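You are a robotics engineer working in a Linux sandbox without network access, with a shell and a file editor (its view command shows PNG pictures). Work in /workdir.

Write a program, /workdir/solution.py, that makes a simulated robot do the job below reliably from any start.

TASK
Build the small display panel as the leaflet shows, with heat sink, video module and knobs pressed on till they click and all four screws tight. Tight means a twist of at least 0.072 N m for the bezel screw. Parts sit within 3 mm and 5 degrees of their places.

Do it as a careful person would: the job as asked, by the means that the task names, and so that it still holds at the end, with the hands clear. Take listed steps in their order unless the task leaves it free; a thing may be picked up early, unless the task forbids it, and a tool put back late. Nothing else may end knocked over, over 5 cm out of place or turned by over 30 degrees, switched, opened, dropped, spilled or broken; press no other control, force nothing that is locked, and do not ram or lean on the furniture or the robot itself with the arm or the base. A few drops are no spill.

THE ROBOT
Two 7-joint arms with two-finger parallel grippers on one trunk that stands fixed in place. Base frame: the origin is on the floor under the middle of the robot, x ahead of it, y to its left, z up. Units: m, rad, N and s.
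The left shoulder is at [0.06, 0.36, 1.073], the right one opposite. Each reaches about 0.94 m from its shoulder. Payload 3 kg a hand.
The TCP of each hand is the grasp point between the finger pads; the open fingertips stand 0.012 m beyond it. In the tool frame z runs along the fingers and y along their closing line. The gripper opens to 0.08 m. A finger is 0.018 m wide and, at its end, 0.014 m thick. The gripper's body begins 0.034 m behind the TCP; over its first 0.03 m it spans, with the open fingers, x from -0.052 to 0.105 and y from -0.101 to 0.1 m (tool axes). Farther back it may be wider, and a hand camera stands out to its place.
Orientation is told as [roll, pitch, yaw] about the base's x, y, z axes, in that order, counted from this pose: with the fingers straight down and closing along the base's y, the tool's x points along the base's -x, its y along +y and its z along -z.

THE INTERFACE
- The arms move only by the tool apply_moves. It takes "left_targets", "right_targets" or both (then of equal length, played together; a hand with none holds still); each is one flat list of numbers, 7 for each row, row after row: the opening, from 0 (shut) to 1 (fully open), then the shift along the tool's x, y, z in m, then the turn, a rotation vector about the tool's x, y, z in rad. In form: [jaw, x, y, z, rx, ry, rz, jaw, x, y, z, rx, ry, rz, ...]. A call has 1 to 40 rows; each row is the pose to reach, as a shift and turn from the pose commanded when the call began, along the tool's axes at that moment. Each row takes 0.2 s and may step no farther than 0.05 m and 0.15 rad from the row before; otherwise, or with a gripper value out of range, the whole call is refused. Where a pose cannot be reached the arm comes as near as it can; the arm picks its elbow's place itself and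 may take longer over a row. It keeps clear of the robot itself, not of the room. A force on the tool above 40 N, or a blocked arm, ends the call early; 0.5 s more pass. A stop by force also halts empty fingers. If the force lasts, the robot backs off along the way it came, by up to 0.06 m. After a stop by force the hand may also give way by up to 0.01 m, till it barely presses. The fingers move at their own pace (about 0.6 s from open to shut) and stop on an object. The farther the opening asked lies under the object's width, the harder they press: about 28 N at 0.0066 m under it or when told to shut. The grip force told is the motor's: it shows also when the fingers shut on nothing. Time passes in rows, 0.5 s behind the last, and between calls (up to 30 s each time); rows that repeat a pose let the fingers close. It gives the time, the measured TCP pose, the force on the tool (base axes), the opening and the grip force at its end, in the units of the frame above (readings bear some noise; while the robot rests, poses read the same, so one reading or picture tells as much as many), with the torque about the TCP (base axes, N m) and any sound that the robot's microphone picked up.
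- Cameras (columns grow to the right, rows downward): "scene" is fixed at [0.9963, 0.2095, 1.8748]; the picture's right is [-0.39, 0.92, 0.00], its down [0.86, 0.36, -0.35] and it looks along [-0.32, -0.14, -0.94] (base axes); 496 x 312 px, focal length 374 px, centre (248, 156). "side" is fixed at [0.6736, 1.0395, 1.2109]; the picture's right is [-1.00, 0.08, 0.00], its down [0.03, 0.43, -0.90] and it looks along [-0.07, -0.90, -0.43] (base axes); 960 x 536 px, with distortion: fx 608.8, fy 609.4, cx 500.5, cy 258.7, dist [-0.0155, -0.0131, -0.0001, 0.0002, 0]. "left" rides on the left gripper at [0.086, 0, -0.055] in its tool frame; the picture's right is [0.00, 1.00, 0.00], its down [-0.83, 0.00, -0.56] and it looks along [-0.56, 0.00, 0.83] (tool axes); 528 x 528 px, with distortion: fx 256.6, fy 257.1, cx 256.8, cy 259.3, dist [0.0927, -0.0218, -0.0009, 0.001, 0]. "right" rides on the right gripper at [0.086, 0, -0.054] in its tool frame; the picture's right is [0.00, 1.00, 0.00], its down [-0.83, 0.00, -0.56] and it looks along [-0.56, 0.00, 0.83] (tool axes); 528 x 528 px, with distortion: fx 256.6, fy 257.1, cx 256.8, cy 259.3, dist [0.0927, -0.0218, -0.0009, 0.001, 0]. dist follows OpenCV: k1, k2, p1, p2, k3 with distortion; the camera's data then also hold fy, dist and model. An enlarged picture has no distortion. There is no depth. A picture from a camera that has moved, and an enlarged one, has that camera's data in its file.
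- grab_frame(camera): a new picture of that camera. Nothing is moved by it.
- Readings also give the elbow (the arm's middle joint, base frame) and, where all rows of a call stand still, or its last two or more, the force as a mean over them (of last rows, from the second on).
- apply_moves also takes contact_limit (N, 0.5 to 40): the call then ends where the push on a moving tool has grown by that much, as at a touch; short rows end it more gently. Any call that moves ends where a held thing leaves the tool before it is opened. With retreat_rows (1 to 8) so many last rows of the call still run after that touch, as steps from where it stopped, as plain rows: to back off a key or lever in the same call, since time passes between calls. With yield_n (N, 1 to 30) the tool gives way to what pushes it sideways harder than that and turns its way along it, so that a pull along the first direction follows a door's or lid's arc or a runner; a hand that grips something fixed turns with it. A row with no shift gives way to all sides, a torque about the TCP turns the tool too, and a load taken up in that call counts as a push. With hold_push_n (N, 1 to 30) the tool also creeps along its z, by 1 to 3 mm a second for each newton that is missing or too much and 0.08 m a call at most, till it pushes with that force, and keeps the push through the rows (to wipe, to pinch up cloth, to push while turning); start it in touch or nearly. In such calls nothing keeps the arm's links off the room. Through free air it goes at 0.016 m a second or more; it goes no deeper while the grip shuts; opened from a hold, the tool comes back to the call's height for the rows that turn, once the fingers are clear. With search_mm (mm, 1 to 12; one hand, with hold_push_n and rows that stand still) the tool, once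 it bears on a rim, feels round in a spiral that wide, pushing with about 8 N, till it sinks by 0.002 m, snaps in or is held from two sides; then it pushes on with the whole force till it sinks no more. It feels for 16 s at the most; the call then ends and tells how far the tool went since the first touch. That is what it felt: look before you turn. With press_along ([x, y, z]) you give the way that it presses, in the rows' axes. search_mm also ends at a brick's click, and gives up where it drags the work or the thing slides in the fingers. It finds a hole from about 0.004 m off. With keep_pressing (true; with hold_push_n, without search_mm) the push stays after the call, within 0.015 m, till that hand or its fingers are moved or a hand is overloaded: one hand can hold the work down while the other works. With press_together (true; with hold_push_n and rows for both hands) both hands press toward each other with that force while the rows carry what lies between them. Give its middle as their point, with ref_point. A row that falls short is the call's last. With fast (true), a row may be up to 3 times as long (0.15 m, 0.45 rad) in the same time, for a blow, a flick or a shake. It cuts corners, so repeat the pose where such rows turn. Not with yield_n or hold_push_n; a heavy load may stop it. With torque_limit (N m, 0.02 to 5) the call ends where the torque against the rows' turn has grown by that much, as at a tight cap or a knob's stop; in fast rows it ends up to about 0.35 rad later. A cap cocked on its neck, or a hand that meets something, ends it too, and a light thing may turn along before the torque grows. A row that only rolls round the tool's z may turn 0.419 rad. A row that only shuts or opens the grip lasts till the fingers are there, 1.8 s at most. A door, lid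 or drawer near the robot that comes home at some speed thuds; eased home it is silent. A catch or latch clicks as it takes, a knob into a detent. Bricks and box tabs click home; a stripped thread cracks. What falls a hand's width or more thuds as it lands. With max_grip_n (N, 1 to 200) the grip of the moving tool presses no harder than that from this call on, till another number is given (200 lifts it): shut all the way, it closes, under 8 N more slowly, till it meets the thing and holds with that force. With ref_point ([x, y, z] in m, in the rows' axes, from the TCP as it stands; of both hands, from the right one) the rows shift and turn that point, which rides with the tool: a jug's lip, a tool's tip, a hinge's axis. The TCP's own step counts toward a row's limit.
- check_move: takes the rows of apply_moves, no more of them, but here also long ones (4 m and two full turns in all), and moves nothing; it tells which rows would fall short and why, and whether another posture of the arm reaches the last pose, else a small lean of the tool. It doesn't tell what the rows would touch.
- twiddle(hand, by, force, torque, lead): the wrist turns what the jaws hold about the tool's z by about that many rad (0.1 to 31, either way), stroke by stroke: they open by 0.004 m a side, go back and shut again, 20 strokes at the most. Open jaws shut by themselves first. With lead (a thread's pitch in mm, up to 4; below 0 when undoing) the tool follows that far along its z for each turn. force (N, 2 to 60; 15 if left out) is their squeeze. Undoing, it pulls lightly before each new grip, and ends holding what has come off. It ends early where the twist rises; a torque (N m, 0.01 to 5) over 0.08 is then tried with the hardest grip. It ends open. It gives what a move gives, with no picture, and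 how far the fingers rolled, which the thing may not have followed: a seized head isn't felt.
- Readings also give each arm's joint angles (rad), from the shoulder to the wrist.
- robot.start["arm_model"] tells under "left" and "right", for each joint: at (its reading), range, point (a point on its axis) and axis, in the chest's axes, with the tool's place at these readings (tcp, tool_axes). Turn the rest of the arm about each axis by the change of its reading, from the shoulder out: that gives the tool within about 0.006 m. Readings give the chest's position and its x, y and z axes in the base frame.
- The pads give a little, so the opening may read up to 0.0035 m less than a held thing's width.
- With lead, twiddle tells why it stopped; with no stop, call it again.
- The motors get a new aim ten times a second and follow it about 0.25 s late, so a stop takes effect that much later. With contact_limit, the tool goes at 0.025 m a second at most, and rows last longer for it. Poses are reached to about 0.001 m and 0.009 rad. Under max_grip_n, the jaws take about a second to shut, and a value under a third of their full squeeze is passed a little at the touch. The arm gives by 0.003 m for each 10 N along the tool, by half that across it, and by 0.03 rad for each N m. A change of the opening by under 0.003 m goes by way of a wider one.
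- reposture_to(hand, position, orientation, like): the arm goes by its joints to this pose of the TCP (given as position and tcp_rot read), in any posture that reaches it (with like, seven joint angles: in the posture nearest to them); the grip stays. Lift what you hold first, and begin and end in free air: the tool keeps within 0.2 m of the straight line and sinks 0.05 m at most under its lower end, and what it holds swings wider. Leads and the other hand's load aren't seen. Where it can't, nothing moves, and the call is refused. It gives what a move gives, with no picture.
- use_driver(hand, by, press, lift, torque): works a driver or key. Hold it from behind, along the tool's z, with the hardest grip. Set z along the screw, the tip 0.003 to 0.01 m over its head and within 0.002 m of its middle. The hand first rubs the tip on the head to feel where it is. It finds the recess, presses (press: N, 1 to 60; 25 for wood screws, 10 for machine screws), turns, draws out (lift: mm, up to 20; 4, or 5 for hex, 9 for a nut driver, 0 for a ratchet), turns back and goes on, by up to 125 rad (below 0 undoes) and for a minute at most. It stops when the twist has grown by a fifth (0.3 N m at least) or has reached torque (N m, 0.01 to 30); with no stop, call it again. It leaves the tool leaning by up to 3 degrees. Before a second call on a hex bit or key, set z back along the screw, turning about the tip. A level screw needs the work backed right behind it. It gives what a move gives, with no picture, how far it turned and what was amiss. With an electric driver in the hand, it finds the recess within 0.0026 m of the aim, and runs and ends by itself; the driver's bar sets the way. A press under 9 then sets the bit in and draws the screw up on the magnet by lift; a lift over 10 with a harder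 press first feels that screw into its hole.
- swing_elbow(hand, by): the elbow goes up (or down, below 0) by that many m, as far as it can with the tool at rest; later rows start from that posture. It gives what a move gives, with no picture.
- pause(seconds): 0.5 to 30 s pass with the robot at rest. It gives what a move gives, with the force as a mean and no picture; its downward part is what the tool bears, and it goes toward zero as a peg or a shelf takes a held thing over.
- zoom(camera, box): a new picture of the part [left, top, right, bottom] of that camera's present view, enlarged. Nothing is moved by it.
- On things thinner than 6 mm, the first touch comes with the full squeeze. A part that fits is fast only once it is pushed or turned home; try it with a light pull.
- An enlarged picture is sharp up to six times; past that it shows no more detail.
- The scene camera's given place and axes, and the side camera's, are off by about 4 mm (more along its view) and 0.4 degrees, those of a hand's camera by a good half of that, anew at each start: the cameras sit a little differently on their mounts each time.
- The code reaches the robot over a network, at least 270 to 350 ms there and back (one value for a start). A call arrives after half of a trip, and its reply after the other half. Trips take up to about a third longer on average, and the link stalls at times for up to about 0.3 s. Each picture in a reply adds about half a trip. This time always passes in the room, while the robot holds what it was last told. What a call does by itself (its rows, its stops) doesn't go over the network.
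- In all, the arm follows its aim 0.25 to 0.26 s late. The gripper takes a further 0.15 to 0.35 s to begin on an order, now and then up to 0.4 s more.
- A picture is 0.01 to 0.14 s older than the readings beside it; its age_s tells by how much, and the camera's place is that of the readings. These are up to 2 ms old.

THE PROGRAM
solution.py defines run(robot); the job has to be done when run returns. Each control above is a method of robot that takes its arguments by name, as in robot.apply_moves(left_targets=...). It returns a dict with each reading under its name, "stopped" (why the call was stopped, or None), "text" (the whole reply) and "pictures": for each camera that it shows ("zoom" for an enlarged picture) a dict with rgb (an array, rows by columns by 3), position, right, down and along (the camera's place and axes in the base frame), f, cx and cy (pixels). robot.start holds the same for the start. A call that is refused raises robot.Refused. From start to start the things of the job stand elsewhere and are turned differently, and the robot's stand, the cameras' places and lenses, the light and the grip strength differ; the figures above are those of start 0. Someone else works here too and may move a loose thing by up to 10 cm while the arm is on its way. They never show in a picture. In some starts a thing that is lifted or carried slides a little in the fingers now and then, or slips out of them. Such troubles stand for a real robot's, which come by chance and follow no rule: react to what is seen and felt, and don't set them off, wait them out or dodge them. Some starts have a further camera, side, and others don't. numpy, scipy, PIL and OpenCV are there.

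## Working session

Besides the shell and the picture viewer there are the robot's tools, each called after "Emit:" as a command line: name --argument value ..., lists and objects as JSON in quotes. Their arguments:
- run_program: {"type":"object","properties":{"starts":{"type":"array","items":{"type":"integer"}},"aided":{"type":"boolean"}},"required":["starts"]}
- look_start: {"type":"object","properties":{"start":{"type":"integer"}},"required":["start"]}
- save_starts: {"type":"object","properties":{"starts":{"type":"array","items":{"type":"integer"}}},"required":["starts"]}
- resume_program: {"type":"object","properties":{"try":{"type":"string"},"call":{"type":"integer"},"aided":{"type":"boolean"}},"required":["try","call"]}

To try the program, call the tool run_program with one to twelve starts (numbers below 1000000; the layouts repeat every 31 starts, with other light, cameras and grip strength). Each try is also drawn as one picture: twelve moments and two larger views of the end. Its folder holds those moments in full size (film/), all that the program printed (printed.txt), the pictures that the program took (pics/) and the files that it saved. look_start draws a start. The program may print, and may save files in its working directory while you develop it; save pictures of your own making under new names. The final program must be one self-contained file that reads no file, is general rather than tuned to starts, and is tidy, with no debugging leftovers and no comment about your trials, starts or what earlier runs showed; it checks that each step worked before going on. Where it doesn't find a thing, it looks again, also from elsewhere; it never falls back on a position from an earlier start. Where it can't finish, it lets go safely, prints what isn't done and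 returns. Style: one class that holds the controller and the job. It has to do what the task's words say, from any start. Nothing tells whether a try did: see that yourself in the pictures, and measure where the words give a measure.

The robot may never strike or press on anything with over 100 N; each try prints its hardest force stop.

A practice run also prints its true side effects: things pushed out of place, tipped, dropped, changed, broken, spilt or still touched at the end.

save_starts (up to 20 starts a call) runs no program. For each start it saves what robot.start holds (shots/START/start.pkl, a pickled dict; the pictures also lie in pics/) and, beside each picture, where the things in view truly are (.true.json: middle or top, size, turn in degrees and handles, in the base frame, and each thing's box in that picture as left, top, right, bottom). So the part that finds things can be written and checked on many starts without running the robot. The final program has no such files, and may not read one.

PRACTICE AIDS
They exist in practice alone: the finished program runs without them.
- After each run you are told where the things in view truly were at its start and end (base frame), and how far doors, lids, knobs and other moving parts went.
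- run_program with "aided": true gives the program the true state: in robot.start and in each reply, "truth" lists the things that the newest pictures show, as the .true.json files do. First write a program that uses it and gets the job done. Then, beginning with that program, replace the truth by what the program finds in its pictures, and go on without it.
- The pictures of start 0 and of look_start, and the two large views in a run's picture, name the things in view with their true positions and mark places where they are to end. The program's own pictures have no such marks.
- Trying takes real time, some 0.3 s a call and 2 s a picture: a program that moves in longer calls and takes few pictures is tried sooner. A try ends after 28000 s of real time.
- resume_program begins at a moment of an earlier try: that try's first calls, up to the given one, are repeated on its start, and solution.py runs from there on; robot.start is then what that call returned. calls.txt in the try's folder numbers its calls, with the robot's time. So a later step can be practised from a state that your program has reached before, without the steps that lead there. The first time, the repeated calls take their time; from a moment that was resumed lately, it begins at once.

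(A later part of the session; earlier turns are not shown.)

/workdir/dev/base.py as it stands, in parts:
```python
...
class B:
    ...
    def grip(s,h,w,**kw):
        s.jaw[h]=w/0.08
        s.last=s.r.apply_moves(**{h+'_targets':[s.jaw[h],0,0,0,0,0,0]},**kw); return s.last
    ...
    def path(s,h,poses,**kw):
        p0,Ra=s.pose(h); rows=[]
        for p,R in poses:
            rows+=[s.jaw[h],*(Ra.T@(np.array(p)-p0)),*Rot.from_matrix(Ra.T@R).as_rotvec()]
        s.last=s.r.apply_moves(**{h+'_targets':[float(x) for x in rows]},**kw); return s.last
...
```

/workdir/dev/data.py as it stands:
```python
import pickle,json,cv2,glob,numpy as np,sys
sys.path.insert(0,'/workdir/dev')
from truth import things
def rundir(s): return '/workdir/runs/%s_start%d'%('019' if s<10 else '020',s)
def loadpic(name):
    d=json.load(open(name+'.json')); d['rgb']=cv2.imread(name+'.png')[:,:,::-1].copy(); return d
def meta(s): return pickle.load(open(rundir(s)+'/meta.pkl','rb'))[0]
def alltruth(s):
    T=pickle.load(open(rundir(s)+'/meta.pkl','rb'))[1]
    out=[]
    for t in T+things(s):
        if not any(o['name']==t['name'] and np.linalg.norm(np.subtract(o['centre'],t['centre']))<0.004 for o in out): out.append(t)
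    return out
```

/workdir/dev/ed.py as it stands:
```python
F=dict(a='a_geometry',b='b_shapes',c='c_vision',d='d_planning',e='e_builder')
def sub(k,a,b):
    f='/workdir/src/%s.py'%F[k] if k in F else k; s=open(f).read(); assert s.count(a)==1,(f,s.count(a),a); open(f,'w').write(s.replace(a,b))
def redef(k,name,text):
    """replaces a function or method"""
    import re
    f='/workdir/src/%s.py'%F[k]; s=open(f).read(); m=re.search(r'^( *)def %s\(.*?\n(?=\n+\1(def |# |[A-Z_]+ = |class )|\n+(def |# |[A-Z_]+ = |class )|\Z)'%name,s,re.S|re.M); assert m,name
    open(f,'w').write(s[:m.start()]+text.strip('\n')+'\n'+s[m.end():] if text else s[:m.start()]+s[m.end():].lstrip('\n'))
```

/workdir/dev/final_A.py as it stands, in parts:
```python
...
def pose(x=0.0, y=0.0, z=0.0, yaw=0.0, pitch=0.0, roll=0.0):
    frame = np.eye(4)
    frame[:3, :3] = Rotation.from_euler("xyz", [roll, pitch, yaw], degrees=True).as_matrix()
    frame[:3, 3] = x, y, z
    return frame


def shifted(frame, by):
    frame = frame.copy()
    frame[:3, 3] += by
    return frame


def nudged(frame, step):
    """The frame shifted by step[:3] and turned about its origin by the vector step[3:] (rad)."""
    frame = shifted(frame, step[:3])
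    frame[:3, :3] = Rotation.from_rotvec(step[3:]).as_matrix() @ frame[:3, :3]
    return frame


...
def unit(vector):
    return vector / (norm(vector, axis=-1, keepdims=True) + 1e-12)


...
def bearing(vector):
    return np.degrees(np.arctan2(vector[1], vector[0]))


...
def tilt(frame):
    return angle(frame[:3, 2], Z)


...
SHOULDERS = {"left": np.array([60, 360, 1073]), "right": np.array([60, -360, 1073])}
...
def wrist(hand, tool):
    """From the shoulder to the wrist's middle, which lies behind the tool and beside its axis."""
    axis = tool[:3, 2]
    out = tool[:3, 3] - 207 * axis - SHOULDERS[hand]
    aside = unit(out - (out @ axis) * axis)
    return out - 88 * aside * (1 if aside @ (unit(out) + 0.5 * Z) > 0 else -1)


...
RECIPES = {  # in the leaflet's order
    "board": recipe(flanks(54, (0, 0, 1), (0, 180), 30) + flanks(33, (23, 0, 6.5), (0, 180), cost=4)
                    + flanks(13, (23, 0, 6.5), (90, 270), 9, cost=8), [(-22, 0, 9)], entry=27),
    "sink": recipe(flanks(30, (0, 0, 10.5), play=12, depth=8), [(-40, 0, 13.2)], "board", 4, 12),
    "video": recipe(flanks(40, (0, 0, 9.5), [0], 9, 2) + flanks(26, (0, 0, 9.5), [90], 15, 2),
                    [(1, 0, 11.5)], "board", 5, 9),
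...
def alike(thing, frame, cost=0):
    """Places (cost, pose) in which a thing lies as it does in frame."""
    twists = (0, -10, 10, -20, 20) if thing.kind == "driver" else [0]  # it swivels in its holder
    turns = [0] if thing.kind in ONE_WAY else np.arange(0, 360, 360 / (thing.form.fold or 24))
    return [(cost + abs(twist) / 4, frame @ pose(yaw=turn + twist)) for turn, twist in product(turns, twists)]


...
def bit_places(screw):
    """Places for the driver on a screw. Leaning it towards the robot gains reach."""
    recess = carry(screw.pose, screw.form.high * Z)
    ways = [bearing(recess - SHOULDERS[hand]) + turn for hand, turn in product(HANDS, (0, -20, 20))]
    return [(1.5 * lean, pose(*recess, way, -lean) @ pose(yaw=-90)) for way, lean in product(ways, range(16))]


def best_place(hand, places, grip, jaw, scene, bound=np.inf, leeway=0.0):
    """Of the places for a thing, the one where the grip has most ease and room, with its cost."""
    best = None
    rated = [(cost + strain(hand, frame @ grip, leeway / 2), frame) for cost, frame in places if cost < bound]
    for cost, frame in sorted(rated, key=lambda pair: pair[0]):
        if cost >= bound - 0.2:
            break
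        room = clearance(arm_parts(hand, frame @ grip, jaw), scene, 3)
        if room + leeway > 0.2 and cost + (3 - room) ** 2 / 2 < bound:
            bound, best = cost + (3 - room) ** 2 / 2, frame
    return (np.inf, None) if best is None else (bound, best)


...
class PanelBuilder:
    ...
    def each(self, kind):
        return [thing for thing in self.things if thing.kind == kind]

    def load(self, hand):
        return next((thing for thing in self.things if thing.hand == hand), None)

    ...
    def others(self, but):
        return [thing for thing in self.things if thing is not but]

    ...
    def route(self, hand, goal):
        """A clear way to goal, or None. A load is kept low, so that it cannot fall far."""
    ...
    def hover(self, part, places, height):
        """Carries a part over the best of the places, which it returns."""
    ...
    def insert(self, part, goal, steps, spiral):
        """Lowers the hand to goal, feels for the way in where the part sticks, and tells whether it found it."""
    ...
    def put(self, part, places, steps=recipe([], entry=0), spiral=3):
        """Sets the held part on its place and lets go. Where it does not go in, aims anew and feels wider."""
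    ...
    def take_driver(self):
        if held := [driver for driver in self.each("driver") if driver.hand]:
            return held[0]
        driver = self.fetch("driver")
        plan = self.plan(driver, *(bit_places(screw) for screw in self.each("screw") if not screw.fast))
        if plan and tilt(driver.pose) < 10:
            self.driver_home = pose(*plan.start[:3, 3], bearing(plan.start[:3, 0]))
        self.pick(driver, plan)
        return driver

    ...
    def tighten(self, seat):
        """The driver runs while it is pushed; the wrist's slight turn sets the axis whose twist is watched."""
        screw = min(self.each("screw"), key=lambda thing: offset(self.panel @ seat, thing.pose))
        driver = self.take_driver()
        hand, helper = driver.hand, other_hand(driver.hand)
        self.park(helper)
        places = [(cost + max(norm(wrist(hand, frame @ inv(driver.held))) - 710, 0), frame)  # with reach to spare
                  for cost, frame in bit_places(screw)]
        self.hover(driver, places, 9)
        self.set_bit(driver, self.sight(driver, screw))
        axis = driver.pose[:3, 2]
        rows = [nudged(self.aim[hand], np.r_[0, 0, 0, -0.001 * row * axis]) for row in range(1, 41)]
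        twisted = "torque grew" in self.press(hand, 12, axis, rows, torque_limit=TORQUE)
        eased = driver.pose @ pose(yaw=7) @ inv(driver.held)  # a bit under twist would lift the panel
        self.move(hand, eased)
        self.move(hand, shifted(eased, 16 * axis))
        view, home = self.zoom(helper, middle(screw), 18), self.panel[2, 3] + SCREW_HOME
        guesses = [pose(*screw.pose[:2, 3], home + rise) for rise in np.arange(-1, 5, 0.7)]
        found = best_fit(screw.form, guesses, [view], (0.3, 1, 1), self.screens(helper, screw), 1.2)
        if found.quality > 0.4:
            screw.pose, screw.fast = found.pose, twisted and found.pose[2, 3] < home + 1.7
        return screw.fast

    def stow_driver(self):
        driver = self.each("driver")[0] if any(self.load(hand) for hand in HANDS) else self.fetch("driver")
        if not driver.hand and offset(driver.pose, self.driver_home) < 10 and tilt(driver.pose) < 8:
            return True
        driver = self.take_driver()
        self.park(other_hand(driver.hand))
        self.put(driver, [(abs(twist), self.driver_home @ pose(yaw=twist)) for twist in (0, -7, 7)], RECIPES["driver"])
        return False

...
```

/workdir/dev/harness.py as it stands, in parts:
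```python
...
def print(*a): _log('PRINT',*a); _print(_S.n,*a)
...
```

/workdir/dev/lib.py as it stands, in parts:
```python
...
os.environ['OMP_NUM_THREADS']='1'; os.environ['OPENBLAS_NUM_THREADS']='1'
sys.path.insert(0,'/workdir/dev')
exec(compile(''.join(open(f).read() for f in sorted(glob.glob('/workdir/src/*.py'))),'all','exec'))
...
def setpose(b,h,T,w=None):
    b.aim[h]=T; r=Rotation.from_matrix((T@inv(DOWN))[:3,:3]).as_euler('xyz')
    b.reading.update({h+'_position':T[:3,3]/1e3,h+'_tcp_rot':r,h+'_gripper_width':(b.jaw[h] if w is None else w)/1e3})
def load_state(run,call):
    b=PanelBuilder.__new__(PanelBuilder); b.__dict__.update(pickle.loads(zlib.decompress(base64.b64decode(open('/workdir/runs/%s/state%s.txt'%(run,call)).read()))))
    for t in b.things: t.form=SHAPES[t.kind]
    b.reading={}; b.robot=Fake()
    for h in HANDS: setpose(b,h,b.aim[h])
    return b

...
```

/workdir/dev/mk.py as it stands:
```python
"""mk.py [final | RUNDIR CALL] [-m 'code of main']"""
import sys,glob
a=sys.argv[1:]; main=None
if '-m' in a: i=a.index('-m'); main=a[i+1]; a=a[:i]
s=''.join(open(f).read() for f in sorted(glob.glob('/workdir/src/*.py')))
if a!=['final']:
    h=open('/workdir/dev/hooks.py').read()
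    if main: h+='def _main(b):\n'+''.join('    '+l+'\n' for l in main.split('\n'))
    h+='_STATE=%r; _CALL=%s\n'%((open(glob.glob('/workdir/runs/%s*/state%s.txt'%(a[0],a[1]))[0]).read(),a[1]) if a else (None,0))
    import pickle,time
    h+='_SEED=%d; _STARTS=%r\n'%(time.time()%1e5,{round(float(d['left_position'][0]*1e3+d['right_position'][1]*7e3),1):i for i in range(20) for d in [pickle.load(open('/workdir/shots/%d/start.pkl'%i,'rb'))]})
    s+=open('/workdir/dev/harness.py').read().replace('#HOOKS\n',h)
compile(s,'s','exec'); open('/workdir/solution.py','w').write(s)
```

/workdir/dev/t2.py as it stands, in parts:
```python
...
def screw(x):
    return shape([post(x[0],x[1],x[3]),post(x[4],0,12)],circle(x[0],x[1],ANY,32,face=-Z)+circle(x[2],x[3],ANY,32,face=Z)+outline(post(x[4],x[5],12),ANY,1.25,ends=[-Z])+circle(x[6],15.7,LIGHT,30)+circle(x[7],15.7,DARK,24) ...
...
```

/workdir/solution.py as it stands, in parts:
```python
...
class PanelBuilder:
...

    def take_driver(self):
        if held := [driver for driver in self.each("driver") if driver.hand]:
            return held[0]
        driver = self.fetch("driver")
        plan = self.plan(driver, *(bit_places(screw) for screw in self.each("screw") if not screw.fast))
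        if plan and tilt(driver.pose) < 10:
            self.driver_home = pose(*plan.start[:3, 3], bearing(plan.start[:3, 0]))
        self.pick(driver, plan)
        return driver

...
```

```bash
cd /workdir/dev; cat > /tmp/e4.py <<'E'
import sys; sys.path.insert(0,'/workdir/dev')
from ed import *
sub('d','''def best_place(''','''def holder_places(hand, home):
    """Places for the driver in its holder, which has a little play."""
    across = unit(np.cross(home[:3, 3] - SHOULDERS[hand], Z))
    return [(abs(twist) + 3 * lean, nudged(home @ pose(yaw=twist), np.r_[0, 0, 0, np.radians(lean) * across]))
            for twist, lean in product((0, -7, 7), np.arange(0, 4.1, 0.5))]


def sparing_reach(load, places, height, stretch):
    """The places for a held thing, dearer where the arm is stretched beyond so many mm at a height over them."""
    tools = [shifted(frame @ inv(load.held), height * Z) for _, frame in places]
    return [(cost + max(norm(wrist(load.hand, tool)) - stretch, 0), frame) for tool, (cost, frame) in zip(tools, places)]


def best_place(''')
sub('e','''        places = [(cost + max(norm(wrist(hand, frame @ inv(driver.held))) - 710, 0), frame)  # with reach to spare
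                  for cost, frame in bit_places(screw)]
        self.hover(driver, places, 9)
''','''        self.hover(driver, sparing_reach(driver, bit_places(screw), 9, 710), 9)
''')
sub('e','''        self.put(driver, [(abs(twist), self.driver_home @ pose(yaw=twist)) for twist in (0, -7, 7)], RECIPES["driver"])
''','''        places = sparing_reach(driver, holder_places(driver.hand, self.driver_home), 84, 715)
        self.put(driver, places, RECIPES["driver"])
''')
sub('e','''        plan = self.plan(driver, *(bit_places(screw) for screw in self.each("screw") if not screw.fast))
''','''        drawn_out = alike(driver, shifted(self.driver_home, 150 * Z)) + alike(driver, self.driver_home, 3)
        plan = self.plan(driver, drawn_out, *(bit_places(screw) for screw in self.each("screw") if not screw.fast))
''')
sub('d','''    tools = [shifted(frame @ inv(load.held), height * Z) for _, frame in places]
    return [(cost + max(norm(wrist(load.hand, tool)) - stretch, 0), frame) for tool, (cost, frame) in zip(tools, places)]
''','''    return [(cost + max(norm(wrist(load.hand, shifted(frame @ inv(load.held), height * Z))) - stretch, 0), frame)
            for cost, frame in places]
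''')
E
python3 /tmp/e4.py; cat > /tmp/t5.py <<'E'
import sys; sys.path.insert(0,'/workdir/dev')
from lib import *
import re,time
b=load_state('045_start159',523); d=b.each('driver')[0]; hand=d.hand; setpose(b,hand,b.aim[hand],42); held=d.held
for extra in (0,1,2,3,-1):
    d.held=pose(pitch=extra)@held
    c,f=best_place(hand,sparing_reach(d,holder_places(hand,b.driver_home),84,715),inv(d.held),46,b.others(d),leeway=3)
    g=shifted(f@inv(d.held),78*Z); print(extra,round(tilt(f),1),round(norm(wrist(hand,g)),1),b.route(hand,g) is not None)
seen=set()
for f in sorted(glob.glob('/workdir/runs/04[345]*/log.txt'))[::-1]:
    run=f.split('/')[-2]; lay=int(run.split('start')[1])%31
    n=re.findall(r"install \('screw', '=========', 'saved (\d+)",open(f).read())
    if lay in seen or len(n)<4: continue
    seen.add(lay); b=load_state(run,n[3]); d=b.each('driver')[0]; out=[]
    if norm((d.pose[:3,3]-SHOULDERS['right'])[:2])<830: continue
    for e in ([],[alike(d,shifted(b.driver_home,150*Z))+alike(d,b.driver_home,3)]):
        t=time.time(); p=b.plan(d,*e,*(bit_places(s) for s in b.each('screw'))); T=p.start@p.grip.frame
        out.append('%s pitch %d yaw %d low %d high %d %.0fs'%(p.hand,180-tilt(p.grip.frame)+.5,bearing(p.start[:3,0]),norm(wrist(p.hand,T)),norm(wrist(p.hand,shifted(T,84*Z))),time.time()-t))
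    print(lay,*out,sep=' | ',flush=True)
E
timeout 280 python3 /tmp/t5.py
```

```text
0 1.0 714.1 True
1 0.5 715.2 True
2 0.5 713.4 True
3 0.0 714.4 True
-1 1.5 713.1 True
20 | right pitch 50 yaw -82 low 700 high 698 1s | right pitch 50 yaw -82 low 700 high 698 1s
7 | right pitch 50 yaw -86 low 695 high 693 1s | right pitch 45 yaw -86 low 701 high 702 1s
6 | right pitch 45 yaw -97 low 715 high 716 0s | right pitch 50 yaw -97 low 709 high 708 1s
5 | right pitch 40 yaw -103 low 638 high 642 0s | right pitch 40 yaw -103 low 638 high 642 0s
4 | right pitch 45 yaw -55 low 711 high 713 0s | right pitch 50 yaw -55 low 704 high 705 1s
3 | right pitch 40 yaw -73 low 642 high 645 0s | right pitch 40 yaw -73 low 642 high 645 0s
1 | right pitch 40 yaw -81 low 669 high 672 0s | right pitch 40 yaw -81 low 669 high 672 0s
29 | right pitch 40 yaw -89 low 681 high 684 0s | right pitch 40 yaw -89 low 681 high 684 0s
27 | right pitch 40 yaw -88 low 631 high 634 0s | right pitch 40 yaw -88 low 631 high 634 0s
26 | right pitch 40 yaw -106 low 656 high 660 0s | right pitch 40 yaw -106 low 656 high 660 0s
21 | right pitch 40 yaw -37 low 675 high 681 0s | right pitch 40 yaw -37 low 675 high 681 0s
16 | right pitch 40 yaw -109 low 657 high 661 0s | right pitch 40 yaw -109 low 657 high 661 0s
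```

```bash
cd /workdir/dev; cat > /tmp/e5.py <<'E'
import sys; sys.path.insert(0,'/workdir/dev')
from ed import *
sub('e','''        drawn_out = alike(driver, shifted(self.driver_home, 150 * Z)) + alike(driver, self.driver_home, 3)
        plan = self.plan(driver, drawn_out, *(''','''        way_back = alike(driver, shifted(self.driver_home, 10 * X + 84 * Z)) + alike(driver, self.driver_home, 3)
        plan = self.plan(driver, way_back, *(''')
sub('e','''    def take_driver(self):
''','''    def take_driver(self):
        """Grips the driver so that it gets to all screws, and back over its holder with reach to spare."""
''')
E
python3 /tmp/e5.py; sed -i 's/shifted(b.driver_home,150\*Z)/shifted(b.driver_home,10*X+84*Z)/' /tmp/t5.py; timeout 200 python3 /tmp/t5.py | tail -12 | cut -d'|' -f1,3 | head -6; python3 mk.py final; cd ..; awk 'length>120' solution.py | wc -l; cat > /tmp/un.py <<'E'
import ast,re,builtins
s=open('/workdir/solution.py').read(); t=ast.parse(s)
names=[n.name for n in ast.walk(t) if isinstance(n,(ast.FunctionDef,ast.ClassDef))]+[x.id for n in t.body if isinstance(n,ast.Assign) for x in ast.walk(n.targets[0]) if isinstance(x,ast.Name)]+[a.asname or a.name for n in t.body if isinstance(n,(ast.Import,ast.ImportFrom)) for a in n.names]
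print([n for n in names if len(re.findall(r'\b%s\b'%n,s))<2])
stored={n.id for n in ast.walk(t) if isinstance(n,ast.Name) and isinstance(n.ctx,ast.Store)}|{a.arg for a in ast.walk(t) if isinstance(a,ast.arg)}|set(names)|set(dir(builtins))
print({n.id for n in ast.walk(t) if isinstance(n,ast.Name)}-stored)
print({a for a in re.findall(r'self\.(\w+)',s)}-set(names)-set(re.findall(r'self\.(\w+) =',s)))
E
python3 /tmp/un.py; sed -n 1,14p solution.py; grep -n -i -E "trial|start [0-9]|debug|todo|open\(" solution.py; cp solution.py dev/final_B.py
```

```text
20 | right pitch 50 yaw -82 low 700 high 698 1s
7 | right pitch 50 yaw -86 low 695 high 693 1s
6 | right pitch 55 yaw -97 low 704 high 702 1s
5 | right pitch 40 yaw -103 low 638 high 642 1s
4 | right pitch 50 yaw -55 low 704 high 705 1s
3 | right pitch 40 yaw -73 low 642 high 645 0s
0
['run', '__init__']
{'setback'}
set()
"""Builds the small display panel with two arms, guided by the hand cameras.

Lengths are in mm and angles in degrees; only the calls to the robot use m and rad.
A pose is a 4x4 matrix. The frame of a thing lies in the middle of its underside.
"""
from itertools import product
from types import SimpleNamespace as Record

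import cv2
import numpy as np
from numpy.lib.stride_tricks import sliding_window_view
from numpy.linalg import inv, norm
from scipy.ndimage import gaussian_filter1d
from scipy.optimize import differential_evolution, least_squares
```

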